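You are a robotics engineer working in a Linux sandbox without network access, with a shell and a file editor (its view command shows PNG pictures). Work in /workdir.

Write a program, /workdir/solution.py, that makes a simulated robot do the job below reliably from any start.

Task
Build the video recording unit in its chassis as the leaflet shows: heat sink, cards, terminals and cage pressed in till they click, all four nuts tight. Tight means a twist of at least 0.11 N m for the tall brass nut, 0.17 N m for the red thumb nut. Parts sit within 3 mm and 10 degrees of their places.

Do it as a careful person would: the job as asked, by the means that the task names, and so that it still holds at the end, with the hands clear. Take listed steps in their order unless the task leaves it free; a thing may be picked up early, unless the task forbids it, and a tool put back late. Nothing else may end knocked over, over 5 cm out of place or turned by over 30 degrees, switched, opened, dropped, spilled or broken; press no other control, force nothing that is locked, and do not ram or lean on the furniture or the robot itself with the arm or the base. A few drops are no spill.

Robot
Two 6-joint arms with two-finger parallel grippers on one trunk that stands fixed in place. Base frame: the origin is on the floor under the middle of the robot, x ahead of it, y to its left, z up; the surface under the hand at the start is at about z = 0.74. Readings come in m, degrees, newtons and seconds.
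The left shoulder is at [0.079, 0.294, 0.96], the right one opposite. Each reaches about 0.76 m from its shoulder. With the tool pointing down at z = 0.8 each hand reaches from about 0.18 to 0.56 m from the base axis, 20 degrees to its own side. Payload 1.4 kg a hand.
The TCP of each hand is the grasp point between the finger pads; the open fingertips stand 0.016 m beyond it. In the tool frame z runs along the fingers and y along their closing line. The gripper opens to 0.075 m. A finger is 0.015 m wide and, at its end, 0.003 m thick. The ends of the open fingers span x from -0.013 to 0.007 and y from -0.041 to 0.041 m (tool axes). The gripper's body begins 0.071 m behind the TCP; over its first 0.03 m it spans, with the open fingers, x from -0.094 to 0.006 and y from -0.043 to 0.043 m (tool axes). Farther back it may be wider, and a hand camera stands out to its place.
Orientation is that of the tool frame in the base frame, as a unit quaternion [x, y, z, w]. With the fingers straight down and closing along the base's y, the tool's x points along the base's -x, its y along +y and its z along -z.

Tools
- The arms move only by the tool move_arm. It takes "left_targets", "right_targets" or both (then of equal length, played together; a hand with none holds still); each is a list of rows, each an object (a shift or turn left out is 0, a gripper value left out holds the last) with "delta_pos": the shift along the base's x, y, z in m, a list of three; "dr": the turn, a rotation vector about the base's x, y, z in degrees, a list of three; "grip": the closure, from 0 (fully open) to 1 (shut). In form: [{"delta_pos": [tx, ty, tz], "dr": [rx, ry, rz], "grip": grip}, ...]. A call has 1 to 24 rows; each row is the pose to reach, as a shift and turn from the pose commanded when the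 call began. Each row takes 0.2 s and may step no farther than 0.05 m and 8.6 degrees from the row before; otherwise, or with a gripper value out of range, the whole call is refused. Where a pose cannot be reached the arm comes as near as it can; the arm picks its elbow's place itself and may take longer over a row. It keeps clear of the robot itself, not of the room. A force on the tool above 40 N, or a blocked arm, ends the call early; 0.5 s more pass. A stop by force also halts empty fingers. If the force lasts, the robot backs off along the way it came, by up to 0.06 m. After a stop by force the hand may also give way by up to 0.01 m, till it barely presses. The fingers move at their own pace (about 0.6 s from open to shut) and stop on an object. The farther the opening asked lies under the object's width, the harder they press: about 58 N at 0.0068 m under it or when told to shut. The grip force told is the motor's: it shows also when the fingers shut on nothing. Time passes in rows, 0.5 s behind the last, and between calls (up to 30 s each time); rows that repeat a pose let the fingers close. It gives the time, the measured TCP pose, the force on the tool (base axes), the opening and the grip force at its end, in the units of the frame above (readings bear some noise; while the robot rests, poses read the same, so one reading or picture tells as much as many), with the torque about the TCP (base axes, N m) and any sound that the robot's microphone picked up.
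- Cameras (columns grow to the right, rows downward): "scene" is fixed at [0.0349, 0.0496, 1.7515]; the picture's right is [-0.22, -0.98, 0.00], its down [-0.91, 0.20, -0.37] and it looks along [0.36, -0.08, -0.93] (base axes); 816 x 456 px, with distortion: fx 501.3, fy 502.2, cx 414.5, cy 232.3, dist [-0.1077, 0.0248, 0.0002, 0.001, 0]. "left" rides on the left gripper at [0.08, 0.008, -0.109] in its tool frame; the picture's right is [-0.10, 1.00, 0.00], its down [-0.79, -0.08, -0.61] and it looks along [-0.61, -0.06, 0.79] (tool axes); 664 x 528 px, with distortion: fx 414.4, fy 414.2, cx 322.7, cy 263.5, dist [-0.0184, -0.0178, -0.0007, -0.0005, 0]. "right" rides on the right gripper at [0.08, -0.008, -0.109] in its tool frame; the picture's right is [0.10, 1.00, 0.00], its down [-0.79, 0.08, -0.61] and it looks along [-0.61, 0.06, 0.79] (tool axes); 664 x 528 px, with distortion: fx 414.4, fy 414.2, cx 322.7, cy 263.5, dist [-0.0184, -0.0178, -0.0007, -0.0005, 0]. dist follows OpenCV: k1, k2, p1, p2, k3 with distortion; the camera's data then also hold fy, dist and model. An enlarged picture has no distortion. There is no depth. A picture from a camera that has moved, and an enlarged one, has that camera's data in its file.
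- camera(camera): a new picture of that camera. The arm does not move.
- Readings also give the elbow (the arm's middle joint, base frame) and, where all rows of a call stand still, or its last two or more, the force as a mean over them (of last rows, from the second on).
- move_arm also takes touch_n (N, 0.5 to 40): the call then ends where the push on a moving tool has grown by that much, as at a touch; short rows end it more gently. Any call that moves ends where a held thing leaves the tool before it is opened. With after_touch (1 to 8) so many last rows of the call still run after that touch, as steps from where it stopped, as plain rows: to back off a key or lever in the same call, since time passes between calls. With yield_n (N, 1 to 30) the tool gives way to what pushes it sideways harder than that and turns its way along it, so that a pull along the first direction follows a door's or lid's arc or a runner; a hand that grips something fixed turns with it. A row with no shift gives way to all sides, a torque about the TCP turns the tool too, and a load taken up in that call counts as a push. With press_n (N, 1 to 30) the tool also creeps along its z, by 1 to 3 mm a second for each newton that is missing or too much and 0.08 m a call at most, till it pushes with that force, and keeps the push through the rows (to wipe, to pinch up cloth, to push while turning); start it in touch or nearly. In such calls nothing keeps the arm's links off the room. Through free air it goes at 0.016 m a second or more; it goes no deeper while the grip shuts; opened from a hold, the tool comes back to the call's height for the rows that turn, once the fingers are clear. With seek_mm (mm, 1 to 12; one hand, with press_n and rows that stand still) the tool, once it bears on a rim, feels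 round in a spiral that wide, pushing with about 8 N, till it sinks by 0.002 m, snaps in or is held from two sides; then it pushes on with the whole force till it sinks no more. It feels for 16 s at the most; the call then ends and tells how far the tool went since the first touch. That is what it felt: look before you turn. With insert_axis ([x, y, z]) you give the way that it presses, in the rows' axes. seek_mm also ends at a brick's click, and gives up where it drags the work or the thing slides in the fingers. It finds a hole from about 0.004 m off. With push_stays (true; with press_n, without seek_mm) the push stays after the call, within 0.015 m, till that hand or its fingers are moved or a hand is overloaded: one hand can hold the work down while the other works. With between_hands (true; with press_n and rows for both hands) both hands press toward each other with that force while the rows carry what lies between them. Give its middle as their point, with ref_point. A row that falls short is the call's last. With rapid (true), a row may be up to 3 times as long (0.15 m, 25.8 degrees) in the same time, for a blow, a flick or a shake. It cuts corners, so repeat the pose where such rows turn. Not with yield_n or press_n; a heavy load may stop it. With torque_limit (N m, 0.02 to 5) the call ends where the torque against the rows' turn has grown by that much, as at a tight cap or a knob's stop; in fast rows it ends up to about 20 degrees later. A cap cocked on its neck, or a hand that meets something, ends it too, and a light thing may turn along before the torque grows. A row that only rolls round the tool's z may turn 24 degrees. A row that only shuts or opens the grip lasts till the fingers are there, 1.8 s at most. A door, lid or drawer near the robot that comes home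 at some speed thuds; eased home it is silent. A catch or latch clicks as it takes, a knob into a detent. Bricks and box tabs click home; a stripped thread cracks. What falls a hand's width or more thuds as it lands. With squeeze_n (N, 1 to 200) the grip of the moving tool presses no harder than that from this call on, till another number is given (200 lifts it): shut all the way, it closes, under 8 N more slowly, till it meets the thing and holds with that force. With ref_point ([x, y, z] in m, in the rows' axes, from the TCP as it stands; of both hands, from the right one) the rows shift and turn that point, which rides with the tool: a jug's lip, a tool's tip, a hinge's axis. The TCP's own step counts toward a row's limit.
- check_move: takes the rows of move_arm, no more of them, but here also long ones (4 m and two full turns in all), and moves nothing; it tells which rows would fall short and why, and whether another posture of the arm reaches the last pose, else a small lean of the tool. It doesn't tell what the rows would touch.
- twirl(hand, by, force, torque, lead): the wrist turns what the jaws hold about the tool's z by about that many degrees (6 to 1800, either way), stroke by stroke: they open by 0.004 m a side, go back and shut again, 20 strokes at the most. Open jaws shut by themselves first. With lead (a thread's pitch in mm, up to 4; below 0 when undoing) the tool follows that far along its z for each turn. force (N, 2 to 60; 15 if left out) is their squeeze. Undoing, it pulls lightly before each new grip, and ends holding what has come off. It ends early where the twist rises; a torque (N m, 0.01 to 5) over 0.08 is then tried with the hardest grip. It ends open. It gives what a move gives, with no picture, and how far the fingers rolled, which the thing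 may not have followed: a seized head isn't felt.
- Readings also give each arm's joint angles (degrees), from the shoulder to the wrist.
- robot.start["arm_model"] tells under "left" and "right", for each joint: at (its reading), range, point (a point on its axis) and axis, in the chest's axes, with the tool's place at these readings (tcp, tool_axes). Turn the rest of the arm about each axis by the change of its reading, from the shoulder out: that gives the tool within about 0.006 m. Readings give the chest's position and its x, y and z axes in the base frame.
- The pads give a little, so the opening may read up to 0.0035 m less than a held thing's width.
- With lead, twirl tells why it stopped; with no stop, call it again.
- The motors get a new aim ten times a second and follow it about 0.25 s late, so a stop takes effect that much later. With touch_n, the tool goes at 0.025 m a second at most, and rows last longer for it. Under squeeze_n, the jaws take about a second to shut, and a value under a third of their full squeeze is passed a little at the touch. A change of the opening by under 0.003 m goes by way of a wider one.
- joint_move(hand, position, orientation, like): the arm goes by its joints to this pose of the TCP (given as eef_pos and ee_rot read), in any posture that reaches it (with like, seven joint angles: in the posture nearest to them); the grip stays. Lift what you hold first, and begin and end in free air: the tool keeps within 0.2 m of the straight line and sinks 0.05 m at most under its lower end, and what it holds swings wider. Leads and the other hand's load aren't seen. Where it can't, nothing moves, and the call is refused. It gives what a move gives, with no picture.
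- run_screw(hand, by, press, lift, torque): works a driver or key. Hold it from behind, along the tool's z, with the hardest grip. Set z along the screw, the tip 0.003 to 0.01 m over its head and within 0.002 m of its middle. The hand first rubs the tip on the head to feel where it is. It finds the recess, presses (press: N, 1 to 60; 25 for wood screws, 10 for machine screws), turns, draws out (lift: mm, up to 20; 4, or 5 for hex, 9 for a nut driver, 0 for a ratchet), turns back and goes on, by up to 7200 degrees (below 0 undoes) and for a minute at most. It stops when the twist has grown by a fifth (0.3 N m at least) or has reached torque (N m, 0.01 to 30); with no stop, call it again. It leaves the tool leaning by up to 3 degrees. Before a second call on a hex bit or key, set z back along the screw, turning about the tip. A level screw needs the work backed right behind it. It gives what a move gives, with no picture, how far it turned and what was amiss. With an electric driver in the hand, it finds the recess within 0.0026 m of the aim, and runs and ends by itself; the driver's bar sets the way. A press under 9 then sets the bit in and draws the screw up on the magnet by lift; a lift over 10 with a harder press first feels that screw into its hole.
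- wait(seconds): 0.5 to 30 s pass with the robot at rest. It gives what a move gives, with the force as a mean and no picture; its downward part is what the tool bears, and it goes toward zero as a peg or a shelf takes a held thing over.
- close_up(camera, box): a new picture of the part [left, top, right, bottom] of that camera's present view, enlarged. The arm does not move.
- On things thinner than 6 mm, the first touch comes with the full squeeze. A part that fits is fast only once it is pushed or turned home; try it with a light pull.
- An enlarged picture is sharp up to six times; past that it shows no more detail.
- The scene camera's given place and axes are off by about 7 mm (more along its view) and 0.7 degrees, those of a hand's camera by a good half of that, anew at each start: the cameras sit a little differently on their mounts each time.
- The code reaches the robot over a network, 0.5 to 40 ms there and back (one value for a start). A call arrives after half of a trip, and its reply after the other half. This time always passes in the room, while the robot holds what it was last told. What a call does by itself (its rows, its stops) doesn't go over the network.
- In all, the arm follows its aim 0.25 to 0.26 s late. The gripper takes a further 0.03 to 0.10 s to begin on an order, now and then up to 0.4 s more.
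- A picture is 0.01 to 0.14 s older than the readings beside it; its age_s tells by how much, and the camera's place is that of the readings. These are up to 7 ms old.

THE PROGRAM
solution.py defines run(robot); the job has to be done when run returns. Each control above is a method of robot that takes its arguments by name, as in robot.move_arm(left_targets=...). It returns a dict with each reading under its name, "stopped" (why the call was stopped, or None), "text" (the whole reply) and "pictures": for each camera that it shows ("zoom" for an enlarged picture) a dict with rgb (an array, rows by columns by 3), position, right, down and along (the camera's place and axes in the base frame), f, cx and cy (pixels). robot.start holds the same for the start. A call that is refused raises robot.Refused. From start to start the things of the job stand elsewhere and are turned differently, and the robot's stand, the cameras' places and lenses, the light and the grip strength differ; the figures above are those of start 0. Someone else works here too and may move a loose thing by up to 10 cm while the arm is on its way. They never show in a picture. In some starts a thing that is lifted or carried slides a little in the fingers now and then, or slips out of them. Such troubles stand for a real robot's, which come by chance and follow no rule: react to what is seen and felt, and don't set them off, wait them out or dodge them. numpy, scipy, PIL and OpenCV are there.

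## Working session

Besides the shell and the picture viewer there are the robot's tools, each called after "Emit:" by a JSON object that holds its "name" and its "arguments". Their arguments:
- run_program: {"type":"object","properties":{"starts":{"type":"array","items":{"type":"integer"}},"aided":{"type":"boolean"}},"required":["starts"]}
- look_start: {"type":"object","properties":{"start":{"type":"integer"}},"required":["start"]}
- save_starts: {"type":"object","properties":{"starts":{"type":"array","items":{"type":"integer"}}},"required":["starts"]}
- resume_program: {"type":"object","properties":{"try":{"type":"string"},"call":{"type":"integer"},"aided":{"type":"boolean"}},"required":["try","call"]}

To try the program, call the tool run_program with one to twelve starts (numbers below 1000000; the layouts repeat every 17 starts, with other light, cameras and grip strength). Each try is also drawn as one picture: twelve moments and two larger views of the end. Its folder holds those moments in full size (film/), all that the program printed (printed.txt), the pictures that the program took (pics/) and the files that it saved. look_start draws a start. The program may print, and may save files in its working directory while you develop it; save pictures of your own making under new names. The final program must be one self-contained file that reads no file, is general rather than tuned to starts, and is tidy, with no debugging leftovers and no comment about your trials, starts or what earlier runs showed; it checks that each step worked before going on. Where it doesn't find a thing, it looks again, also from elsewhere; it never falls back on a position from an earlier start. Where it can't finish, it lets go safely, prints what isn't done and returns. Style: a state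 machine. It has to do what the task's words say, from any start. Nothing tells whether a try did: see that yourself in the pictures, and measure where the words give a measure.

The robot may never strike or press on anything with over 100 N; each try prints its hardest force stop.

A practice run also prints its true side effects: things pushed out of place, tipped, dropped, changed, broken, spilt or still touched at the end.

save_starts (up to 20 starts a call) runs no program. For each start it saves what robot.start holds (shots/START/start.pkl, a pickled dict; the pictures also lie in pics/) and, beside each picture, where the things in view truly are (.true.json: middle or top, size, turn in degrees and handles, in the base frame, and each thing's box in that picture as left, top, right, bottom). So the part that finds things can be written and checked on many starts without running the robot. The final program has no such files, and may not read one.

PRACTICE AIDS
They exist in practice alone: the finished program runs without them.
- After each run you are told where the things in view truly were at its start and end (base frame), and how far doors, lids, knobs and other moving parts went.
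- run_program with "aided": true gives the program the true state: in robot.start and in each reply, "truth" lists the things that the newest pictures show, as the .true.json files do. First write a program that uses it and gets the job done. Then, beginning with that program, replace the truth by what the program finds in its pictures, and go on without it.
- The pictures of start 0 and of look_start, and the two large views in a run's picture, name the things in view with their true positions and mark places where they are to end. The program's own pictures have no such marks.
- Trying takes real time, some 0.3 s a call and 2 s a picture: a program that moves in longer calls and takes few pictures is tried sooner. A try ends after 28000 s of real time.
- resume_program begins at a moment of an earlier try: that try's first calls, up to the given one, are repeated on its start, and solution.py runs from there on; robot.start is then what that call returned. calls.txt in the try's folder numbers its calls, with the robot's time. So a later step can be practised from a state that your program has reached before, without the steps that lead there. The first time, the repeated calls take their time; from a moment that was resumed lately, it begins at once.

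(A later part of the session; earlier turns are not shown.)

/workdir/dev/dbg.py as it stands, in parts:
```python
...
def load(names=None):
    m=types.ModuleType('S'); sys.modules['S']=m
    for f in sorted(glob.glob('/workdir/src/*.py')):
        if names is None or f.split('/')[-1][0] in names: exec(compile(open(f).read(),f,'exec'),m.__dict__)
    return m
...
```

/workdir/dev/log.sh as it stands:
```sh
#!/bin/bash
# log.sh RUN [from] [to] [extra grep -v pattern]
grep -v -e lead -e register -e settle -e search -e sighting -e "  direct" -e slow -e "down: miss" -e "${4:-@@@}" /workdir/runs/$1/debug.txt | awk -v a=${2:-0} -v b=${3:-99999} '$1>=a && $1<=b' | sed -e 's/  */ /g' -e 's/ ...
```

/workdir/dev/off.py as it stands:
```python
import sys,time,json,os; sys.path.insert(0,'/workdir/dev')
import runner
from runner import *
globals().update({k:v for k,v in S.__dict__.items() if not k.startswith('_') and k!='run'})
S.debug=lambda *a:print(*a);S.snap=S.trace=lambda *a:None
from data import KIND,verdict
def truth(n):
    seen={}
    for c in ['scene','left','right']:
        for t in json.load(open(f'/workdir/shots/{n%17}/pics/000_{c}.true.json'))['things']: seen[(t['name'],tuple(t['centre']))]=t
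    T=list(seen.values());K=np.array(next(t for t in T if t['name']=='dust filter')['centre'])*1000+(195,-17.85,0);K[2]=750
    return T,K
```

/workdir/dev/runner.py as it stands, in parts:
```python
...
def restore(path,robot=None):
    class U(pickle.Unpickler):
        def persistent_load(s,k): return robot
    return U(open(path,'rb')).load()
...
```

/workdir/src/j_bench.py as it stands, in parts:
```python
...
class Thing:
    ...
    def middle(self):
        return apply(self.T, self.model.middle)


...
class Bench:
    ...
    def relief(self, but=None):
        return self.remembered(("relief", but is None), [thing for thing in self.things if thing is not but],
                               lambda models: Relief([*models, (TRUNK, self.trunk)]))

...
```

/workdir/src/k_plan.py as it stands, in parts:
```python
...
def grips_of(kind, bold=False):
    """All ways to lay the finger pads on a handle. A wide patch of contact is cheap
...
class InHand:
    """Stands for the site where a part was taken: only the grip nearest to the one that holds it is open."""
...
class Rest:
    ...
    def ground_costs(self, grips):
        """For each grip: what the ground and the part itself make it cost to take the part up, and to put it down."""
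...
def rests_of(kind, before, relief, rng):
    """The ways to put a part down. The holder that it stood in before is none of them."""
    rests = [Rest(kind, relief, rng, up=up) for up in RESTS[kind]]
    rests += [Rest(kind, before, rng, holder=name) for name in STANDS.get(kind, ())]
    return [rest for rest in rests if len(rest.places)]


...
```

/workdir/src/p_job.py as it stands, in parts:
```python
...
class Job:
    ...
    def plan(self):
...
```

View /workdir/tmp/a.png

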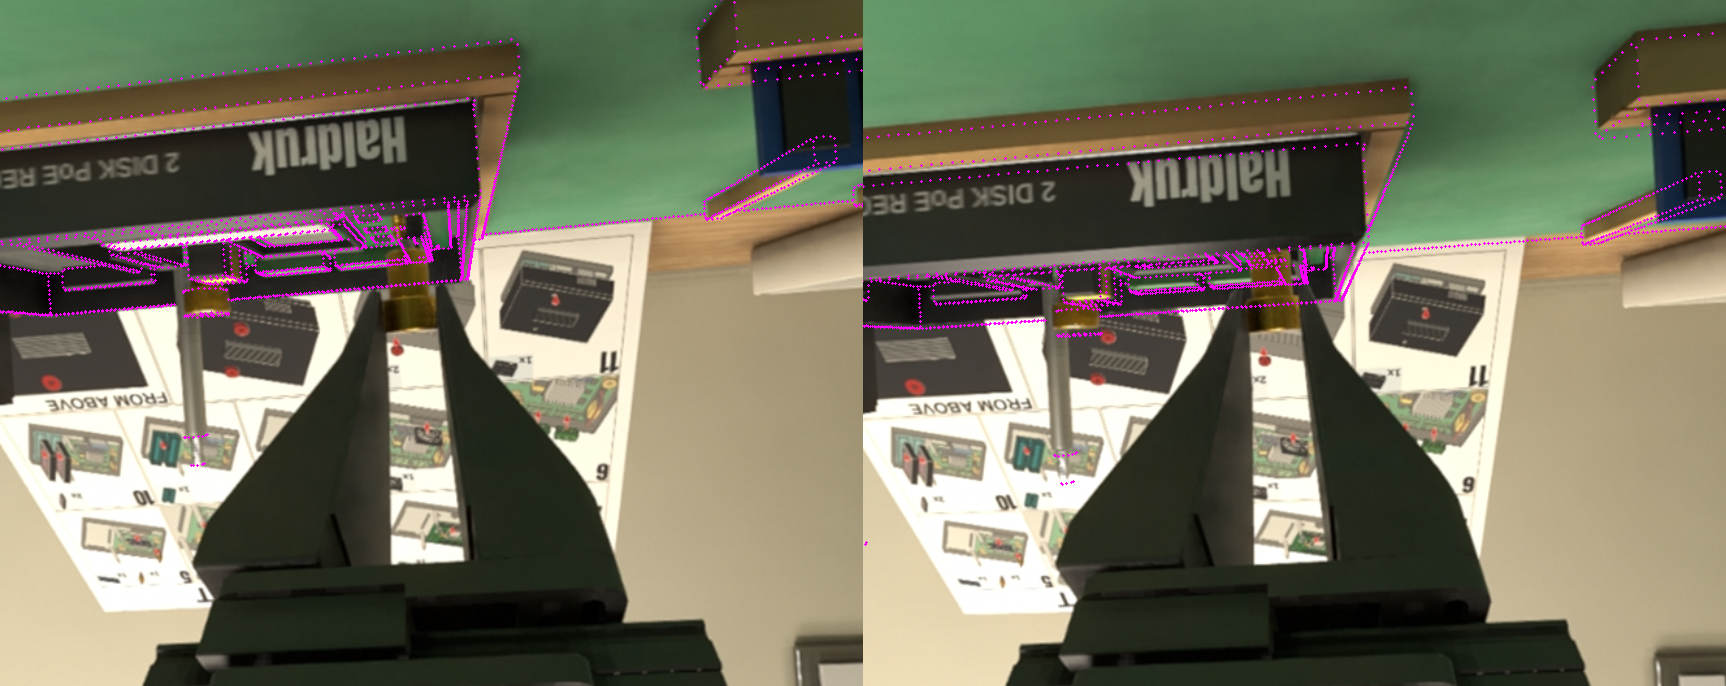

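```bash
cd /workdir && cat src/k_plan.py
```

```text
# ---------------------------------------------------------------------------------------------- choosing grasps

# Where each part may be gripped: closing axis, the box between the two faces, and what such a grip costs extra.
HANDLES = {
    "board": [(1, (-12, 6), (-30, -18), (2, 14.7), 0), (0, (-12, 6), (-30, -18), (2, 14.7), 0.5),
              (1, (-12, 12), (37.8, 46.2), (2, 8.6), 7), (0, (-42.2, -33.8), (-16, 16), (2, 8.7), 7)],
    "brass nut": [(1, (-0.5, 0.5), (-8, 8), (13.5, 21.5), 0)],
    "red nut": [(1, (-0.5, 0.5), (-12, 12), (5.5, 13.5), 0)],
    "coin cell": [(1, (-7.5, 7.5), (-1.6, 1.6), (2, 19), 0)],
    "heat sink": [(1, (-16, 16), (-16, 16), (0, 18.3), 0), (0, (-16, 16), (-16, 16), (0, 18.3), 0.7)],
    "power card": [(1, (-8, 8), (-5, 5), (10.8, 28.8), 0), (0, (-21, 21), (-1, 1), (0, 32), 0.5)],
    "memory card": [(1, (-1, 1), (-27, 27), (0, 28), 0.5), (0, (-2.2, 2.2), (-12, 12), (10, 25), 0)],
    "terminal": [(1, (-5, 5), (-12, 12), (6, 18), 0), (0, (-5, 5), (-12, 12), (6, 18), 0)],
    "fan": [(1, (-5, 5), (-20, 20), (0, 40), 0), (0, (-5, 5), (-20, 20), (0, 40), 0.5)],
    "filter": [(1, (-1.5, 1.5), (-20, 20), (0, 56), 0.5), (0, (-1.5, 1.5), (-15, 15), (42, 56), 0)],
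    "cage": [(1, (-22, 22), (-1.9, 1.9), (20, 40), 0), (1, (-20, 20), (-27, 27), (5, 22), 2)],
    "disk": [(1, (-25, 25), (-7.5, 7.5), (40, 70), 0)],
    "lid": [(0, (-14, 14), (-24, 24), (66, 83), 0)]}
# More handles, for parts that lie awkwardly.
SPARE_HANDLES = {
    "brass nut": [(2, (-4, 4), (-4, 4), (0, 22), 2)], "red nut": [(2, (-4, 4), (-4, 4), (0, 14), 2)],
    "coin cell": [(0, (-10, 10), (-1.6, 1.6), (9.5, 10.5), 2)], "heat sink": [(2, (-16, 16), (-16, 16), (0, 18.3), 1)],
    "power card": [(2, (-12, 12), (-1, 1), (0, 32), 1)], "memory card": [(2, (-1, 1), (-14, 14), (0, 28), 1)],
    "terminal": [(2, (-3, 3), (-11, 11), (0, 18), 1)], "filter": [(2, (-1.5, 1.5), (-14, 14), (0, 56), 1)],
    "disk": [(2, (-25, 25), (-7.5, 7.5), (0, 70), 2), (1, (20, 50), (-7.5, 7.5), (40, 70), 2)]}
# The axes that may point up when a part is laid down on the way, and the holders that keep it upright.
RESTS = {"board": [Z], "brass nut": [Z, X, -Z], "red nut": [Z, X, -Z], "coin cell": [Y], "heat sink": [Z, X, Y],
         "power card": [Y], "memory card": [X], "terminal": [Z, X, Y], "fan": [Z, X], "filter": [X], "cage": [Z, Y],
         "disk": [X], "lid": [Z]}
STANDS = {"power card": ["power card"], "memory card": ["memory card"], "coin cell": ["coin cell"], "filter": ["filter"],
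          "disk": ["disk a", "disk b"]}
LEAST_ROOM, REGRASP = 0.2, 6.0
# The levels of the fingertips on the lid's ribs, the middle of those ribs and the point between the lid's holes.
LID_GRIPS, LID_RIBS, LID_HOLES = (69.0, 71.5), at(0, 0, 76), at(0, POSTS[0][1], SHOULDER_Z - LID_Z)


class Grips:
    """Tool poses in a part's frame, with their widths and costs. Those of a group have the same orientation.
    Bold grips are more, and they make do with narrower margins."""

    def __init__(self, kind, bold, poses, width, cost, group):
        self.poses, self.width, self.cost, self.group = map(np.array, (poses, width, cost, group))
        self.first = np.flatnonzero(np.diff(self.group, prepend=-1))
        self.bold, self.release_gap, self.leeway = (True, 0.2, 1.0) if bold else (False, 0.8, LEEWAY)
        self.pick_gap = 6.0 if kind == "lid" else 1.5 if bold else 3.0

    def least(self, values):
        return np.minimum.reduceat(values, self.first)

    def shell(self, side, width, rough):
        return hand_shell(side, width, rough) * np.float32([1, 1, 1, 0.35 if self.bold else 1])


@functools.lru_cache(2)
def grips_of(kind, bold=False):
    """All ways to lay the finger pads on a handle. A wide patch of contact is cheap
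    if it lies near the part's middle and well inside the pads."""
    rows, depths, ample = [], (3, 4.5) * bold + (6, 8, 10, 12.5, 15, 18, 22, 27), 5.2 if "nut" in kind else 3.6
    for axis, *ranges, extra in HANDLES[kind] + SPARE_HANDLES.get(kind, []) * bold:
        closing, start = np.eye(3)[axis], -Z if axis < 2 else X
        face = np.array(list(itertools.product(*([np.mean(r)] if k == axis else np.linspace(*r, int(np.ptp(r)) + 1)
                                                 for k, r in enumerate(ranges)))))
        middle = face.mean(0)
        for sign, turn in itertools.product((1, -1), range(0, 360, 3 if axis < 2 else 9)):
            z = spin(turn * closing) @ start
            if z[2] > -0.4 and kind in ALWAYS_UPRIGHT or turn and kind == "coin cell" and axis == 1:
                continue
            R = np.array([np.cross(sign * closing, z), sign * closing, z]).T
            local = (face - middle) @ R
            places = np.array([(x, 0, local[:, 2].min() + depth - 16) for depth in depths for x in (-6, -3, 0, 3, 6, 10, 14)])
            if kind == "lid":
                lowest = ((places[:, None] + FINGER_TIP) @ R[2]).min(1) + middle[2]
                places = np.vstack([places + (level - lowest[:, None]) * R[2] for level in LID_GRIPS])[::2]
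            x, z = (local[:, k] - places[:, k, None] for k in (0, 2))
            inside = np.min([FINGER_FRONT - x, 16 - z, 0.755 * (x - FINGER[0][1] - 0.87 * (z - 16)), z + 13.5], 0)
            on, margin = inside > 1.5 - 0.9 * bold, np.sort(inside, 1)[:, -min(8, len(face) // 2)]
            count = np.maximum(on.sum(1), 1)
            centre = on @ face / count[:, None]
            spread = np.sqrt(np.maximum(on @ (face ** 2).sum(1) / count - (centre ** 2).sum(1), 1e-6))
            off, rim = np.linalg.norm(np.cross(centre - middle, start), axis=1), np.abs((on * x).sum(1) / count + 2)
            cost = (2.6 / spread) ** 2 + (off / 7) ** 2 + (rim / 9) ** 2 + (np.maximum(ample - margin, 0) / 1.3) ** 2
            group = rows[-1][3] + 1 if rows else 0
            rows += [(pose(middle + R @ p, R), np.ptp(ranges[axis]), extra + c, group) for p, c in zip(places, cost) if c < 4.5 + 5.5 * bold]
    return Grips(kind, bold, *zip(*rows))


def twins(kind, T):
    """The poses in which a part looks just as at T. The side that is up counts as its top."""
    middle = MODELS[kind].middle
    if kind not in ROUND:
        poses = np.array([T @ pose(middle - S @ middle, S) for S in SYMMETRIES.get(kind, HALF_TURN[:1])])
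        return poses[poses[:, 2, 2] > poses[:, 2, 2].max() - 0.4]
    poses = np.array([T @ turned(HERE, a * ROUND[kind], middle) for a in range(360)])
    if kind == "coin cell":
        return poses[::3]
    if abs(T[2, 2]) > 0.94:
        return poses[::10]
    level = np.abs(poses[:180, 2, 1]).argmin()
    return poses[(level + np.add.outer((0, 180), (0, -12, 12, -24, 24, -36, 36)).ravel()) % 360]


def like(kind, T, other):
    """The pose nearest to another one in which a part looks just as at T."""
    if kind not in ROUND:
        return min(twins(kind, T), key=lambda twin: gap(twin, other)[1])
    middle, axis, now = MODELS[kind].middle, T[:3, :3] @ ROUND[kind], other[:3, :3] @ ROUND[kind]
    R = spin(swing(now, axis if axis @ now > 0 or kind != "coin cell" else -axis)) @ other[:3, :3]
    return pose(apply(T, middle) - R @ middle, R)


def slack(poses, point, tilts, lifts=(0,), axes=(X, Y)):
    """The poses, also tilted about a point and raised, and what each of these departures costs (a column)."""
    turns = [0 * X] + [sign * a * axis for a in tilts for axis in axes for sign in (1, -1)]
    ways = list(itertools.product(poses, turns, lifts))
    return (np.array([shifted(turned(T, turn, point), lift * Z) for T, turn, lift in ways]),
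            np.array([[0.7 * np.linalg.norm(turn) + 0.6 * lift] for _, turn, lift in ways]))


def behind_trunk(arm, tools):
    """Whether the trunk stands between the hand's camera and the fingertips."""
    tools = arm.kit @ tools
    eye, tip = (tools @ arm.mount)[..., :3, 3] + 20 * Z, tools[..., :3, 3]
    return (eye[..., 0] < TRUNK_EDGE[0]) & (np.cross(tip - eye, at(TRUNK_EDGE[0], 0, TRUNK_EDGE[1] + 5) - eye)[..., 1] < 0)


def posture_cost(arm, tools, least=LEEWAY):
    """Joints near their limits, a leaning hand and a camera that looks along the table or at the trunk all cost."""
    spare = arm.reach(tools)
    lean, sight = (np.degrees(np.arccos(np.clip(-tools[..., 2, :3] @ axis, -1, 1))) for axis in (Z, arm.mount[:3, 2]))
    cost = (np.maximum(12 - spare, 0) / 5.5) ** 2 + (lean / 60) ** 2 + (np.maximum(sight - 55, 0) / 16) ** 2
    cost += 4 * np.maximum(LEEWAY - spare, 0) + 4 * behind_trunk(arm, tools)
    return np.where((spare > least) & (lean < 70), cost, np.inf)


def room_cost(room):
    return np.where(room > LEAST_ROOM, (np.maximum(3 - room, 0) / 1.4) ** 2, np.inf)


class Site:
    """What it costs an arm to hold a part at any of some poses, and lift above them, with each grip.
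    The costs start as lower bounds."""

    def __init__(self, arm, relief, grips, poses, gap_, wanted=True, extra=0.0, lift=0.0):
        self.arm, self.relief, self.grips, self.poses, self.gap = arm, relief, grips, poses, gap_
        self.base = np.full((len(poses), len(grips.cost)), np.inf)
        for row, T, more in zip(self.base, poses, np.broadcast_to(extra, self.base.shape)):
            tools = T @ grips.poses[grips.first]
            slope = np.degrees(np.arcsin(np.abs(tools[:, 2, 1]).clip(0, 1)))
            rough = np.where((slope < 32) & (leeway(arm.readings(tools)) > -6) & (tools[:, 2, 2] < -0.3), (slope / 16) ** 2, np.inf)
            some = np.flatnonzero(np.isfinite(rough[grips.group]) & wanted)
            row[some] = posture_cost(arm, T @ grips.poses[some], grips.leeway) + rough[grips.group[some]] + more[some]
            if lift:
                row[some] += np.clip(1 - arm.reach(shifted(T, lift * Z) @ grips.poses[some]), 0, 12)
        self.cost, self.sure = self.base.copy(), ~np.isfinite(self.base)
        self.measure(*np.nonzero(~self.sure), True)

    def measure(self, k, i, rough=False):
        for width in np.unique(self.grips.width[i]):
            some = (self.grips.width[i] == width) & ~self.sure[k, i]
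            a, b = k[some], i[some]
            room = self.relief.room(self.poses[a] @ self.grips.poses[b], self.grips.shell(self.arm.side, width + 2 * self.gap, rough))
            self.cost[a, b] = self.base[a, b] + room_cost(room)
            self.sure[a, b] = not rough


class InHand:
    """Stands for the site where a part was taken: only the grip nearest to the one that holds it is open."""

    def __init__(self, arm, grips):
        self.grips, self.poses = grips, [HERE]
        self.cost = np.full((1, len(grips.cost)), np.inf)
        self.sure = np.ones(self.cost.shape, bool)
        if arm.load:
            tools = np.array([inv(T) @ arm.T for T in twins(arm.load.kind, arm.T @ arm.load.T)])[:, None, :3]
            apart = (((tools - grips.poses[:, :3]) * (30, 30, 30, 1)) ** 2).sum((2, 3))
            self.cost[0, apart.min(0).argmin()] = 0

    def measure(self, k, i):
        pass


def cheapest(sites, extra=0.0, bound=np.inf):
    """The cheapest grip that serves at all the sites: its cost, its number and the part's pose at each site."""
    for batch in range(20, 400, 10):
        total = sites[0].grips.cost + extra + sum(site.cost.min(0) for site in sites)
        best = np.argsort(total)[:batch]
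        best = best[total[best] < bound]
        choices = [site.cost[:, best].argmin(0) for site in sites]
        sure = np.all([site.sure[k, best] for site, k in zip(sites, choices)], 0)
        if not len(best):
            break
        n = sure.argmax()
        if sure[n] and total[best[n]] < total[best[0]] + 0.3:
            return total[best[n]], best[n], [site.poses[k[n]] for site, k in zip(sites, choices)]
        for site, k in zip(sites, choices):
            site.measure(k, best)
    return np.inf, None, None


def on_ground(model, R):
    """The pose with that orientation in which the part touches z = 0 with its middle over the origin."""
    return pose(-(R @ model.middle) * (1, 1, 0) - (model.corners @ R[2]).min() * Z, R)


def free_places(relief, corners, hollow, rng):
    """Frames on level ground, spread over the table, in which the outline of some corners meets nothing.
    A hollow part may stand over low things."""
    level = np.min([ground(FIELD + 9 * d) for d in (X, -X, Y, -Y)], 0)
    blocked = (relief.height(FIELD, 5) > level + 0.5) | (FIELD[..., 0] < TABLE_FRONT + 15) | (FIELD[..., 0] > MAT[0][1] + 20)
    blocked = blocked + 1e4 * (relief.height(FIELD, 5) > 45)
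    reach = int(np.linalg.norm(corners[:, :2], axis=1).max() / FIELD_CELL) + 1
    places = []
    for R in (spin(a * Z) for a in range(0, 360, 15)):
        foot = np.zeros((2 * reach + 1,) * 2, np.float32)
        outline = cv2.convexHull(np.round((corners @ R.T)[:, 1::-1] / FIELD_CELL + reach).astype(np.int32))
        cv2.drawContours(foot, [outline], 0, 1e-4 if hollow else 1, -1)
        cv2.drawContours(foot, [outline], 0, 1, 1)
        free = cv2.filter2D(np.pad(np.float32(blocked), 1, constant_values=1), -1, foot, borderType=cv2.BORDER_REPLICATE)[1:-1, 1:-1] < 0.5
        margin = np.minimum(cv2.distanceTransform(np.uint8(free), cv2.DIST_L2, 3), 4)[free]
        spots = FIELD[free][np.argsort(rng.random(len(margin)) - margin)]
        spots = spots[np.unique(np.floor(spots[:, 0] / 25) * 100 + np.floor(spots[:, 1] / 25), return_index=True)[1]]
        places += [pose(spot + ground(spot) * Z, R) for spot in spots]
    return rng.permutation(np.reshape(places, (-1, 4, 4)))


class Rest:
    """One way of putting a part down, and the places (frames on the ground) where there is room for it."""

    def __init__(self, kind, relief, rng, up=None, holder=None):
        model, R = MODELS[kind], np.eye(3) if holder else spin(swing(up, Z))
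        self.model, self.holder, self.T = model, holder, on_ground(model, R)
        angles = np.array([(0, 0, 0)] + [a * axis for axis in (X, Y) for a in (-6, -3, 3, 6)], float)
        angles = angles[:1] if model.radius > 45 else angles * (0.7 if holder else 1)
        self.leans = np.array([on_ground(model, spin(a) @ R) for a in angles])
        self.leans[:, :2, 3] *= not holder
        self.lean_costs = (np.linalg.norm(angles, axis=1, keepdims=True) / (3 if holder else 5)) ** 2
        if holder:
            self.places = np.array([pose((*HOLDERS[holder][0], 0), R) for R in HALF_TURN])
            if (relief.height(self.places[:1, :3, 3]) > 1).any():
                self.places = self.places[:0]
            return
        self.places = free_places(relief, apply(self.T, model.corners), kind == "lid", rng)[:450]

    def ground_costs(self, grips):
        """For each grip: what the ground and the part itself make it cost to take the part up, and to put it down."""
        costs = []
        for T in self.leans:
            tools, cost = T @ grips.poses, np.full(len(grips.cost), np.inf)
            for width in np.unique(grips.width):
                some = (grips.width == width) & (np.abs(tools[:, 2, 1]) < 0.02) & (tools[:, 2, 2] < -0.3)
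                shell = grips.shell("left", width, True)
                cost[some] = room_cost((tools[some, 2, :3] @ shell[:, :3].T - shell[:, 3]).min(1) + tools[some, 2, 3])
            costs.append(cost)
        up, relief = np.full(len(grips.cost), np.inf), Relief([(self.model, self.T)], alone=True)
        for width, rough in itertools.product(np.unique(grips.width), (True, False)):
            some = (grips.width == width) & np.isfinite(costs[0] if rough else up)
            up[some] = room_cost(relief.room(self.T @ grips.poses[some], grips.shell("left", width + 2 * grips.pick_gap, rough)))
        return up, np.min(costs + self.lean_costs, 0)

    def place_costs(self, arm, relief, grips, useful):
        """Rough costs for each place and each useful group of grips."""
        costs = np.full((len(self.places), len(grips.first)), np.inf)
        tools = self.places[:, None] @ self.T @ grips.poses[grips.first[useful]]
        some = posture_cost(arm, tools)
        free = np.isfinite(some)
        tools = tools[free]
        tools[:, 2, 3] += 6
        some[free] += np.where(relief.room(tools, hand_shell(arm.side, 30, True)[::5]) > 0, 0, np.inf)
        costs[:, useful] = some
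        return costs


class Move:
    """An arm takes a part at start, with the tool at pick, and holds it with the tool at grip (both in the part's
    frame). It carries the part to end: its seat, a holder or the ground. Let go there, the part comes to rest."""

    def __init__(self, side, grips, number, thing, start, end, onto, rest):
        self.side, self.grip, self.width = side, grips.poses[number], grips.width[number]
        self.start, self.end, self.onto, self.rest = like(thing.kind, thing.T, start), end, onto, rest
        self.pick = inv(self.start) @ start @ self.grip


def rests_of(kind, before, relief, rng):
    """The ways to put a part down. The holder that it stood in before is none of them."""
    rests = [Rest(kind, relief, rng, up=up) for up in RESTS[kind]]
    rests += [Rest(kind, before, rng, holder=name) for name in STANDS.get(kind, ())]
    return [rest for rest in rests if len(rest.places)]


def plan(bench, arms, thing, seat, prices, rng):
    """The next move that brings a part toward its seat. prices: extra costs for each arm, a regrasp and a direct move."""
    least, move = plan_with(grips_of(thing.kind), bench, arms, thing, seat, prices, rng)
    if least > 20:
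        cost, other = plan_with(grips_of(thing.kind, True), bench, arms, thing, seat, prices, rng)
        if cost + 7 < least:
            return cost + 7, other
    return least, move


def plan_with(grips, bench, arms, thing, goal, prices, rng):
    kind, relief, loose = thing.kind, bench.relief(thing), grips.bold and goal.fastening != "thread"
    if kind == "lid":
        starts, askew = slack([thing.T], apply(thing.T, LID_RIBS), (4, 8, 12, 16) * loose, axes=[thing.T[:3, 1]])
    else:
        starts, askew = slack(twins(kind, thing.T), thing.middle, (4,) * loose)
    goals, awry = slack(twins(kind, pose(goal.place)), goal.place + LID_HOLES * (kind == "lid"), (3,) * loose,
                        (0, min(goal.depth - 2.5, 6))[:1 + (loose and not goal.fastening)])
    if kind == "memory card":
        awry = awry + (np.maximum(np.degrees(np.arccos(-grips.poses[:, 2, 2].clip(-1, 1))) - 38, 0) / 6) ** 2
    pick = {side: Site(arm, bench.relief(), grips, starts, grips.pick_gap, extra=prices[side] + askew)
            if thing in bench.things else InHand(arm, grips) for side, arm in arms.items()}
    seat = {side: Site(arm, relief, grips, goals, grips.release_gap, extra=awry, lift=goal.headroom) for side, arm in arms.items()}
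    least, move = np.inf, None
    for side in arms:
        cost, number, poses = cheapest([pick[side], seat[side]], prices["direct"], least)
        if cost < least:
            least, move = cost, Move(side, grips, number, thing, *poses, "seat", pose(goal.place))
    debug(f"  direct {least:.1f}; pick", [round(cheapest([s])[0], 1) for s in pick.values()], "seat", [round(cheapest([s])[0], 1) for s in seat.values()])  #d
    step = prices["regrasp"]
    if least < step + 3:
        return least, move
    rests = rests_of(kind, bench.relief(), relief, rng)
    grounds = [rest.ground_costs(grips) for rest in rests]
    tables = [{side: rest.place_costs(arm, relief, grips, np.isfinite(grips.least(down))) for side, arm in arms.items()}
              for rest, (_, down) in zip(rests, grounds)]

    def over_places(table, costs):
        return np.min([(table[side] + grips.least(grips.cost + costs[side])).min(1) for side in arms], 0)

    onward = {side: np.full(len(grips.cost), np.inf) for side in arms}
    for again in range(3):
        ahead = [over_places(table, {side: up + np.minimum(seat[side].cost.min(0), onward[side]) for side in arms})
                 for table, (up, _) in zip(tables, grounds)]
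        for side in arms if again < 2 and rests else ():
            onward[side] = step + prices["delay"] + np.min([down + (table[side] + value[:, None]).min(0)[grips.group]
                                              for table, value, (_, down) in zip(tables, ahead, grounds)], 0)
    offers = sorted((total, n, j) for n, (table, value, (_, down)) in enumerate(zip(tables, ahead, grounds))
                    for j, total in enumerate(step + value + over_places(table, {s: down + pick[s].cost.min(0) for s in arms})))
    good = 0
    for total, n, j in offers[:70]:
        if total > least - 0.5 or good >= 12:
            break
        rest, (up, down) = rests[n], grounds[n]
        place, first, then = rest.places[j], (np.inf, None), np.inf
        for side, arm in arms.items():
            site = Site(arm, relief, grips, place @ rest.leans, grips.pick_gap, np.isfinite(down + pick[side].cost.min(0)), rest.lean_costs)
            cost, number, poses = cheapest([pick[side], site], bound=min(first[0], least - step))
            if cost < first[0]:
                first = cost, Move(side, grips, number, thing, *poses, rest.holder or "ground", place @ rest.T)
        for side, arm in arms.items() if first[1] else ():
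            site = Site(arm, relief, grips, (place @ rest.T)[None], grips.pick_gap, np.isfinite(up), 0.5 * (side != first[1].side))
            then = min(then, cheapest([site, seat[side]], up, then)[0])
            then = min(then, cheapest([site], up + onward[side], then)[0])
        good += np.isfinite(then)
        if first[0] + step + then < least:
            least, move = first[0] + step + then, first[1]
    return least, move
```

```bash
cd /workdir && W=190 dev/log.sh 029_start79 600 760 | grep -v "true \[\(46\|45\)" | head -90
```

```text
 603 949.8 true [-268.0, 76.8, -5.0] yaw 177.0 tilt 90 [-10.0, 0.0]
 603 949.8 held 0.78/0.78 e34/34 from anchor [0. -0.1 -0.2 -0.2 1.1 0.1] 
 604 952.6 lowered to 0.0: [0.2 0.3 0.6 0.1 -0.2 -0.] 
 607 955.2 push 2: off [0.2 1.3 -1.] turn [0.2 -0. -0.] F [2.3 -0.3 2.2] w 8.8 snap
 613 961.8 == terminal [46. 25. 11.6]
 613 961.8 plan 30.7 left w18 lean 0>0 onto ground [-269. 77. -5.] > [-228. 185. 5.]
 617 976.1 true [-268.0, 76.8, -5.0] yaw 177.0 tilt 90 [-10.0, 0.0]
 617 976.1 seen 0.86 c0.86 s1.00 moved 2.0 0.0
 621 981.7 at grip: miss [0.1 -0. -0.2] 0.2 force [-0.9 1.6 -0.7]
 622 982.6 closed: width 18.0 of 18.0 squeeze 51.2 miss [-0. 0.2 -0.2]
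 627 988.3 true [-220.0, 178.8, 18.0] yaw -120.0 tilt 89 [12.0, 23.0]
 627 988.3 held 0.82/0.83 e53/53 from anchor [0.2 -0.1 0.1 0.1 0.5 -0.1] 
 628 990.7 lowered to 0.0: [-1.2 0.4 0.5 -0.1 0.5 -0.] 
 632 994.8 plan 11.1 left w24 lean 33>57 onto seat [-220. 180. 5.] > [46. 25. 12.]
 635 1000.9 true [-222.0, 180.8, 5.0] yaw -120.0 tilt 90 [0.0, 10.0]
 635 1000.9 seen 0.90 c0.64 s1.00 moved 1.2 0.3
 637 1003.6 at grip: miss [1.3 -0.1 0.2] 0.3 force [-0.7 0.5 0.5]
 638 1004.5 closed: width 22.8 of 24.0 squeeze 51.4 miss [0.9 0.2 0.4]
 643 1012.0 true [50.0, 24.8, 42.0] yaw -90.0 tilt 0 [32.0, 51.0]
 643 1012.0 held 0.78/0.86 e54/64 from anchor [-1.5 0. 0.3 0. 9.6 -0.1] SLID
 643 1012.0 no plan
 643 1012.0 GIVE UP terminal
 650 1033.9 == fan [-48. 40. 6.]
 650 1033.9 plan 4.6 left w10 lean 11>6 onto seat [-279. -246. 11.] > [-48. 40. 6.]
 653 1039.5 true [-278.0, -243.2, 14.0] yaw 159.0 tilt 15 [-10.0, 39.0]
 653 1039.5 seen 0.94 c0.88 s0.44 moved 5.1 2.4
 658 1046.5 at grip: miss [0.9 -0.1 -0.9] 0.1 force [-2.8 7.8 0.]
 659 1047.9 closed: width 8.6 of 10.0 squeeze 51.5 miss [0.8 -0.5 0.7]
 665 1056.8 true [-47.0, 42.8, 55.0] yaw -90.0 tilt 1 [35.0, 75.0]
 665 1056.8 held 0.74/0.74 e24/24 from anchor [-2.2 0.2 -0.2 -0.2 1.1 -0.2] 
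 668 1058.2 true [-50.0, 41.8, 47.0] yaw -90.0 tilt 1 [27.0, 68.0]
 668 1058.2 held 0.72/0.72 e23/23 from anchor [-1.7 0. -1.1 -0.4 0.6 -0.1] 
 669 1060.9 lowered to 8.0: [-0.1 0.1 6.2 0.1 -0. -0.] 
 671 1062.9 push 2: off [0.3 1.5 1.] turn [0.1 0. 0.2] F [-5.2 0.3 2.] w 8.6 
 673 1062.9 true [-49.0, 39.8, 26.0] yaw -90.0 tilt 1 [6.0, 46.0]
 673 1062.9 held 0.75/0.82 e19/23 from anchor [0.6 0.1 -5.8 -0.2 -1.6 -0.1] SLID
 673 1062.9 seen at [0. -0.3 5.9 2.3 -0.3 -0.]
 675 1069.5 wiggle: off [-0.1 -1.2 0.6] turn [0.1 0.1 -0.] 
 677 1071.5 push 2: off [-0. -1.4 6.4] turn [-0. -0. -0.] F [0.5 0.4 4.3] w 8.6 
 679 1071.5 true [-49.0, 39.8, 27.0] yaw -90.0 tilt 2 [6.0, 47.0]
 679 1071.5 held 0.78/0.78 e23/23 from anchor [0.4 0.1 -0.7 0. -2.6 -0.1] 
 679 1071.5 seen at [-0.2 1. 7.2 2.6 0. 0.2]
 679 1071.5 TROUBLE in lower: the fan does not go in
 685 1076.7 true [-48.0, 38.8, 48.0] yaw -90.0 tilt 4 [26.0, 69.0]
 685 1076.7 held 0.74/0.74 e27/27 from anchor [-0.2 0.1 0.5 0. 3.7 -0.1] 
 688 1078.1 true [-49.0, 43.8, 43.0] yaw -90.0 tilt 2 [22.0, 63.0]
 688 1078.1 held 0.86/0.86 e33/33 from anchor [-0.1 0.1 0.3 0. 1.8 -0.2] 
 689 1080.9 lowered to 8.0: [0.5 -0.5 8.9 -0.1 -0.1 0.2] 
 691 1082.9 push 2: off [0.3 -0.1 5.3] turn [0.2 -0.2 0.1] F [-1.1 0.5 5.7] w 8.6 
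 693 1082.9 true [-49.0, 39.8, 26.0] yaw -91.0 tilt 1 [6.0, 46.0]
 693 1082.9 held 0.87/0.87 e27/27 from anchor [0.2 0. -0.4 0. -0.4 -0.1] 
 693 1082.9 seen at [-0.2 -0.1 6.3 2.3 -0.2 -0.2]
 695 1089.4 wiggle: off [-0.3 -0.9 1.] turn [-0.1 -0.3 0.] 
 699 1093.4 push 2: off [0.1 -0.7 7.2] turn [-0.3 -0.3 -0.1] F [0.2 0.6 5.6] w 8.6 
 701 1093.4 true [-49.0, 39.8, 27.0] yaw -90.0 tilt 3 [6.0, 48.0]
 701 1093.4 held 0.79/0.79 e24/24 from anchor [-0. 0. 0.1 -0.1 1.5 -0.] 
 701 1093.4 seen at [0. -2.1 6.5 -2.1 -0.3 -0.2]
 701 1093.4 TROUBLE in lower: the fan does not go in
 707 1098.7 true [-46.0, 43.8, 49.0] yaw -90.0 tilt 1 [29.0, 70.0]
 707 1098.7 held 0.72/0.75 e23/23 from anchor [-0.4 0. 0.9 -0.1 1.9 -0.3] 
 710 1100.2 true [-49.0, 41.8, 41.0] yaw -90.0 tilt 1 [21.0, 61.0]
 710 1100.2 held 0.76/0.76 e25/25 from anchor [0.4 -0. -0.9 -0.1 0.9 0.1] 
 711 1102.9 lowered to 8.0: [0.7 -0.5 10.5 -0.6 0.2 -0.2] 
 713 1105.1 push 2: off [0.7 -2.1 7.1] turn [-0.6 0. 0.1] F [-0.3 0. 5.8] w 8.6 
 715 1105.1 true [-48.0, 39.8, 26.0] yaw -90.0 tilt 2 [6.0, 47.0]
 715 1105.1 held 0.80/0.80 e24/23 from anchor [0.4 0.1 -0.7 0.1 -1.3 -0.1] 
 715 1105.1 seen at [0.5 0.3 6.8 1.6 -0.1 0.2]
 717 1111.7 wiggle: off [-0.3 -1.2 0.9] turn [-0.4 0.2 0.] 
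 721 1115.7 push 2: off [-0.5 -2.2 7.3] turn [-0.4 -0. -0.3] F [-1.8 0.8 4.4] w 8.6 
 723 1115.7 true [-49.0, 39.8, 27.0] yaw -90.0 tilt 4 [6.0, 48.0]
 723 1115.7 held 0.77/0.77 e24/24 from anchor [0.4 0. -0.6 0. -2.1 -0.] 
 723 1115.7 seen at [0.1 0.6 7.3 0.3 0.1 -0.2]
 723 1115.7 TROUBLE in lower: the fan does not go in
 725 1118.6 plan 7.5 left w10 lean 9>9 onto ground [-280. -243. 15.] > [-155. 55. -0.]
 729 1125.5 true [-153.0, 54.8, 25.0] yaw -165.0 tilt 3 [4.0, 46.0]
 729 1125.5 held 0.73/0.75 e24/24 from anchor [-0.2 0. 0.8 -0. 1.4 -0.2] 
 733 1127.8 true [-154.0, 57.8, 22.0] yaw -165.0 tilt 1 [2.0, 43.0]
 733 1127.8 held 0.78/0.78 e28/28 from anchor [-0.1 0.1 0.5 -0. 1.3 -0.1] 
 735 1131.1 lowered to 0.0: [-0.1 1.3 5. 0. -0.1 0.1] 
 741 1137.6 plan 0.6 left w40 lean 3>3 onto seat [-155. 55. 20.] > [-48. 40. 6.]
 744 1141.6 true [-154.0, 56.8, 20.0] yaw -165.0 tilt 0 [0.0, 40.0]
 744 1141.6 seen 0.68 c0.83 s1.00 moved 2.0 0.8
 747 1146.2 at grip: miss [0.6 -0.1 0.4] 0.1 force [0.5 0.4 -0.3]
 748 1147.6 closed: width 39.1 of 40.0 squeeze 50.9 miss [1.1 -0.4 1.3]
 754 1154.6 true [-50.0, 36.8, 56.0] yaw -90.0 tilt 1 [36.0, 76.0]
 754 1154.6 held 0.64/0.70 e61/25 from anchor [-0.5 -0.1 -0.4 -0.3 0.5 -0.5] 
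 755 1157.7 lowered to 8.0: [-3.1 0.3 11.2 0.4 0.2 0.2] 
 756 1158.4 push 2: off [-0.8 0.2 2.9] turn [0.4 0.2 0.2] F [-5.4 0.6 3.] w 39.1 
 758 1158.4 true [-53.0, 39.8, 40.0] yaw -90.0 tilt 1 [20.0, 60.0]
 758 1158.4 held 0.69/0.80 e59/32 from anchor [-0.6 -0.1 -0.4 -0.3 1. -0.6] 
```

```bash
cd /workdir && for r in runs/02[6-9]_start*; do awk -v r=${r#runs/} '/ == /{k=$4" "$5} /lowered|push|wiggle/{c="contact"} /closed:/{c="carried"} /SLID/{ s=$0; sub(/^ *[0-9]+ +[0-9.]+ +held/,"",s); print r,$1,k,c,s}' $r/debug.txt; done | sed -e 's/  */ /g' -e 's/from anchor//' | cut -c1-140
```

```text
026_start10 237 heat sink carried 0.60/0.93 e107/231  [ 0.5 0.1 -0.8 0.4 -5.8 -0.3] SLID
026_start11 472 fan [-48. carried 0.69/0.76 e15/27  [ 1.1 -0.4 -1.3 -0.9 13.1 1.5] SLID
026_start11 631 disk [ carried 0.67/0.77 e45/56  [ 0.1 0. 0.8 0.4 0.2 -0.4] SLID
026_start12 603 disk [ contact 0.61/0.79 e36/50  [-1.6 -0.1 4.4 -0.8 -1.5 0.7] SLID
026_start13 811 terminal [46. carried 0.00/0.96 e-0/3  [ 0.1 0. 0.2 -0. -1.6 0. ] SLID
026_start14 315 coin cell contact 0.82/0.93 e6/7  [-0.4 -0. -1.6 -0.1 -1.9 -0. ] SLID
026_start14 759 filter [-58. carried 0.75/0.84 e37/45  [-4.9 -0.2 8.5 -0. -1.6 0. ] SLID
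026_start2 61 board [10. carried 0.47/0.61 e52/99  [ 5.2 -0.1 -2.4 -0.3 0.7 0. ] SLID
026_start2 66 board [10. carried 0.33/0.43 e9/26  [ 6.1 -0. 1.1 -0.9 7.9 2.4] SLID
026_start2 83 board [10. carried 0.58/0.73 e51/81  [3.5 0.1 7.6 0.2 4.3 0.9] SLID
026_start2 90 board [10. contact 0.00/0.50 e-0/24  [ 0.3 0.1 -16.7 0.1 -15.9 -0.5] SLID
026_start2 99 board [10. contact 0.27/0.62 e-12/98  [-6.6 -0.6 5.5 0.5 4. -0.1] SLID
026_start2 139 board [10. contact 0.33/0.71 e8/76  [ 2. -0.2 2.3 -0.6 7.7 -1.5] SLID
026_start2 431 heat sink carried 0.60/0.87 e115/223  [ 4.2 0.1 1.2 0. -0.1 0.2] SLID
026_start2 3660 terminal [46. contact 0.00/0.70 e-0/5  [ 0.6 -0. 0.6 0.1 -1.6 -0.1] SLID
026_start4 2028 power card contact 0.66/0.80 e41/56  [-2.7 0.1 -1.9 -0. -0.6 0.1] SLID
026_start4 2964 memory card carried 0.63/0.74 e27/34  [-1.8 0.3 -3.2 -0.4 -1.7 -0.2] SLID
026_start4 3117 filter [-58. contact 0.79/0.87 e22/36  [ 2. -0.1 -0.7 2.1 13.2 -0.2] SLID
026_start5 268 coin cell contact 0.83/0.91 e5/7  [-0.5 0.1 -2.1 -0.1 -1.5 0. ] SLID
026_start5 610 disk [ carried 0.68/0.75 e46/56  [ 1.7 -0.4 -2.5 0.9 1.4 -0. ] SLID
026_start5 625 disk [ contact 0.61/0.72 e38/48  [-1.9 0.2 3.2 -1. -1.4 0.4] SLID
026_start6 288 heat sink carried 0.58/0.93 e96/237  [-0.5 -0.1 -1.3 -0.6 -9.7 0.1] SLID
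026_start6 545 filter [-58. contact 0.70/0.87 e32/38  [-4. 0.1 -1. -0.5 -5.6 -0.2] SLID
026_start6 717 lid [ carried 0.56/0.75 e67/115  [ 4. 0. 4. -0. 0.1 0. ] SLID
026_start7 58 board [10. carried 0.36/0.57 e44/207  [-2.8 -0. -2.4 0.2 -0.7 -0. ] SLID
027_start16 685 coin cell contact 0.73/0.80 e3/4  [-1. 0. -1.6 -0.1 -2.7 0. ] SLID
027_start18 705 lid [ carried 0.58/0.68 e89/119  [-1. -2. 3.6 2.2 0.3 0.8] SLID
027_start19 406 coin cell contact 0.70/0.91 e2/4  [-0.3 0.1 -1.3 -0.3 -1.5 0.1] SLID
027_start19 558 power card carried 0.61/0.81 e35/69  [ 3. 0.1 2.6 -0.1 -0.6 0.3] SLID
027_start19 735 memory card contact 0.73/0.82 e33/38  [ -0.2 -0.4 -3.9 2.9 -12.4 0.7] SLID
027_start19 1344 lid [ carried 0.57/0.86 e86/183  [ 0.1 -0.1 8.9 -0.2 -0.2 0.1] SLID
027_start21 83 board [10. carried 0.52/0.58 e116/154  [ 2.9 0.2 1.2 2.5 -3.2 -1.4] SLID
027_start24 249 heat sink carried 0.54/0.90 e93/239  [ 1.9 -0.1 3.1 -0.4 0.5 0.5] SLID
027_start3 349 brass nut carried 0.71/0.85 e18/30  [ 1.3 0. 1.5 -0.3 -9.2 0.4] SLID
027_start30 497 heat sink carried 0.81/0.94 e188/234  [-4.1 -0. -3. 0. -0. -0. ] SLID
027_start8 988 lid [ carried 0.75/0.85 e140/176  [ 0.2 -0. 4.9 0.7 -6.1 0.1] SLID
027_start8 1026 lid [ carried 0.62/0.84 e114/188  [-0.4 -0.1 4.5 0.4 -9.1 -0.1] SLID
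028_start20 68 lid [ carried 0.50/0.70 e46/100  [3.2 0. 5.6 0.1 0.2 0.1] SLID
028_start20 74 lid [ carried 0.64/0.71 e93/115  [ 0.8 0.3 -1.4 1.3 -5.5 0.1] SLID
028_start20 92 lid [ carried 0.44/0.70 e37/90  [-2.2 -0.2 -0.3 -1.4 9.8 0.2] SLID
028_start20 110 lid [ carried 0.25/0.75 e-12/76  [-1.6 -0.1 -6.1 0. 10.5 -0.1] SLID
028_start20 123 lid [ carried 0.28/0.54 e-3/8  [-2.8 -0. -3. -0. 29. 0. ] SLID
028_start20 150 lid [ carried 0.61/0.77 e10/70  [ 0.1 0. 3.2 -0. -17.8 0.4] SLID
028_start25 324 lid [ carried 0.67/0.76 e111/141  [ 1.6 0.1 3.2 1.6 -0.2 0.2] SLID
028_start26 88 lid [ contact 0.73/0.83 e148/176  [-3.5 -0.2 8.5 0.8 -0.9 0.7] SLID
028_start35 141 lid [ contact 0.28/0.79 e-1/35  [-1.9 0.1 1.8 0.4 -2.1 -0.3] SLID
028_start53 293 lid [ carried 0.13/0.64 e-27/57  [ 4.7 0.1 8.7 -0. 0.5 0.2] SLID
028_start53 304 lid [ carried 0.72/0.84 e71/87  [ 2.8 -0.1 -4.5 -0.2 0.2 0.1] SLID
028_start58 165 lid [ contact 0.64/0.72 e38/60  [-2.6 0. -0.1 0.2 -1.3 -0.3] SLID
029_start68 707 filter [-58. carried 0.73/0.83 e45/52  [-0.9 -0.4 0.8 0.2 -2.4 -0.1] SLID
029_start68 807 disk [ carried 0.67/0.80 e47/61  [ 1.1 0. 4.5 -0.1 -0.2 0.3] SLID
029_start68 920 lid [ carried 0.62/0.76 e57/85  [ 2.7 0. -1.9 0.4 -0.3 0. ] SLID
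029_start69 1002 disk [ carried 0.85/0.93 e18/23  [-0.2 -0.1 -3.7 0.1 8.5 -0. ] SLID
029_start69 1005 disk [ carried 0.83/0.91 e17/21  [-0.2 0.1 3.8 -0.1 -7. 0. ] SLID
029_start70 1092 filter [-58. carried 0.64/0.72 e72/88  [-0.8 -0. 0.5 -0.3 -0.3 0.1] SLID
029_start70 1172 disk [ contact 0.73/0.81 e46/55  [-2.7 -0. 6.3 -0.4 -1.7 0.8] SLID
029_start70 1203 disk [ contact 0.67/0.77 e38/51  [-2.9 -0.1 6. -0.4 -1.3 0.6] SLID
029_start71 277 brass nut carried 0.77/0.86 e22/30  [ 2.1 -0. 2.2 -0. -11. 0. ] SLID
029_start72 804 disk [ contact 0.71/0.82 e45/58  [ 3.1 -0.1 0.6 0. -1.2 0.2] SLID
029_start73 457 coin cell contact 0.61/0.76 e1/2  [ 0.8 0. -0.2 -0. 0.9 0. ] SLID
029_start74 361 coin cell contact 0.80/0.91 e4/7  [-0.5 -0. -2.4 0. -2. -0. ] SLID
029_start74 382 heat sink carried 0.54/0.87 e72/205  [ 1.9 0. 0. 0.7 -8. -0.8] SLID
029_start74 741 disk [ carried 0.59/0.72 e44/61  [-0.5 -0.2 1.9 -0. -0.2 0.5] SLID
029_start78 383 heat sink carried 0.59/0.92 e103/238  [ 1.3 0. 0.1 -0. -0.3 0.1] SLID
029_start79 643 terminal [46. carried 0.78/0.86 e54/64  [-1.5 0. 0.3 0. 9.6 -0.1] SLID
029_start79 673 fan [-48. contact 0.75/0.82 e19/23  [ 0.6 0.1 -5.8 -0.2 -1.6 -0.1] SLID
029_start81 363 coin cell contact 0.83/0.93 e6/8  [-0.9 0. -1.8 -0. -1.7 0. ] SLID
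029_start81 764 disk [ carried 0.69/0.80 e45/58  [-1.9 0.2 6.2 -0.2 -0.3 0.2] SLID
```

```bash
cd /workdir && cat > tmp/q3.py <<'E'
import sys;sys.path.insert(0,'/workdir/dev')
from off import *
from builtins import print
j=restore('/workdir/runs/029_start79/states/0643_plan.pkl')
a=j.arm
print(a.load.T.round(2), (a.T@a.load.T).round(2))
print([(t.kind,t.middle.round(),t.seated) for t in j.bench.things])
for bold in (False,True):
    g=grips_of('terminal',bold); h=InHand(a,g); n=h.cost[0].argmin(); print(n,g.poses[n].round(2),g.cost[n],g.width[n])
    rel=j.bench.relief()
    for r in rests_of('terminal',rel,rel,j.rng):
        up,down=r.ground_costs(g); print(r.T[2,:3].round(),len(r.places),up[n],down[n])
print(j.plan())
E
python tmp/q3.py
```

```text
[[ 0.4  -0.   -0.92 14.31]
 [-0.   -1.    0.   -0.01]
 [-0.92 -0.   -0.4  21.2 ]
 [ 0.    0.    0.    1.  ]] [[-0.98 -0.    0.17 49.56]
 [ 0.   -1.    0.   25.03]
 [ 0.17  0.    0.98 31.22]
 [ 0.    0.    0.    1.  ]]
[('disk', array([-160., -157.,   35.]), False), ('disk', array([-160., -222.,   35.]), False), ('filter', array([-195.,   18.,   28.]), False), ('red nut', array([-221., -304.,    7.]), False), ('lid', array([   7., -224.,   41.]), False), ('cage', array([-161.,  -72.,   20.]), False), ('fan', array([-279., -246.,   11.]), False), ('red nut', array([-158., -255.,    7.]), False), ('board', array([10., 35., 17.]), True), ('brass nut', array([30., -5., 23.]), True), ('coin cell', array([-6., -5., 22.]), True), ('heat sink', array([ 6., 39., 22.]), True), ('power card', array([20., 77., 28.]), True), ('memory card', array([-28.,  27.,  26.]), True), ('terminal', array([46., 57., 21.]), True)]
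5029 [[ -0.41   0.     0.91 -14.32]
 [  0.     1.     0.     0.  ]
 [ -0.91   0.    -0.41  21.66]
 [  0.     0.     0.     1.  ]] 1.7382540102743125 24
[0. 0. 1.] 450 inf inf
[1. 0. 0.] 450 inf inf
[0. 1. 0.] 450 inf inf
6159 [[ -0.41   0.     0.91 -14.32]
 [  0.     1.     0.     0.  ]
 [ -0.91   0.    -0.41  21.66]
 [  0.     0.     0.     1.  ]] 1.3231247707103013 24
[0. 0. 1.] 450 inf inf
[1. 0. 0.] 450 inf inf
[0. 1. 0.] 450 inf inf
State.GIVE_UP
```

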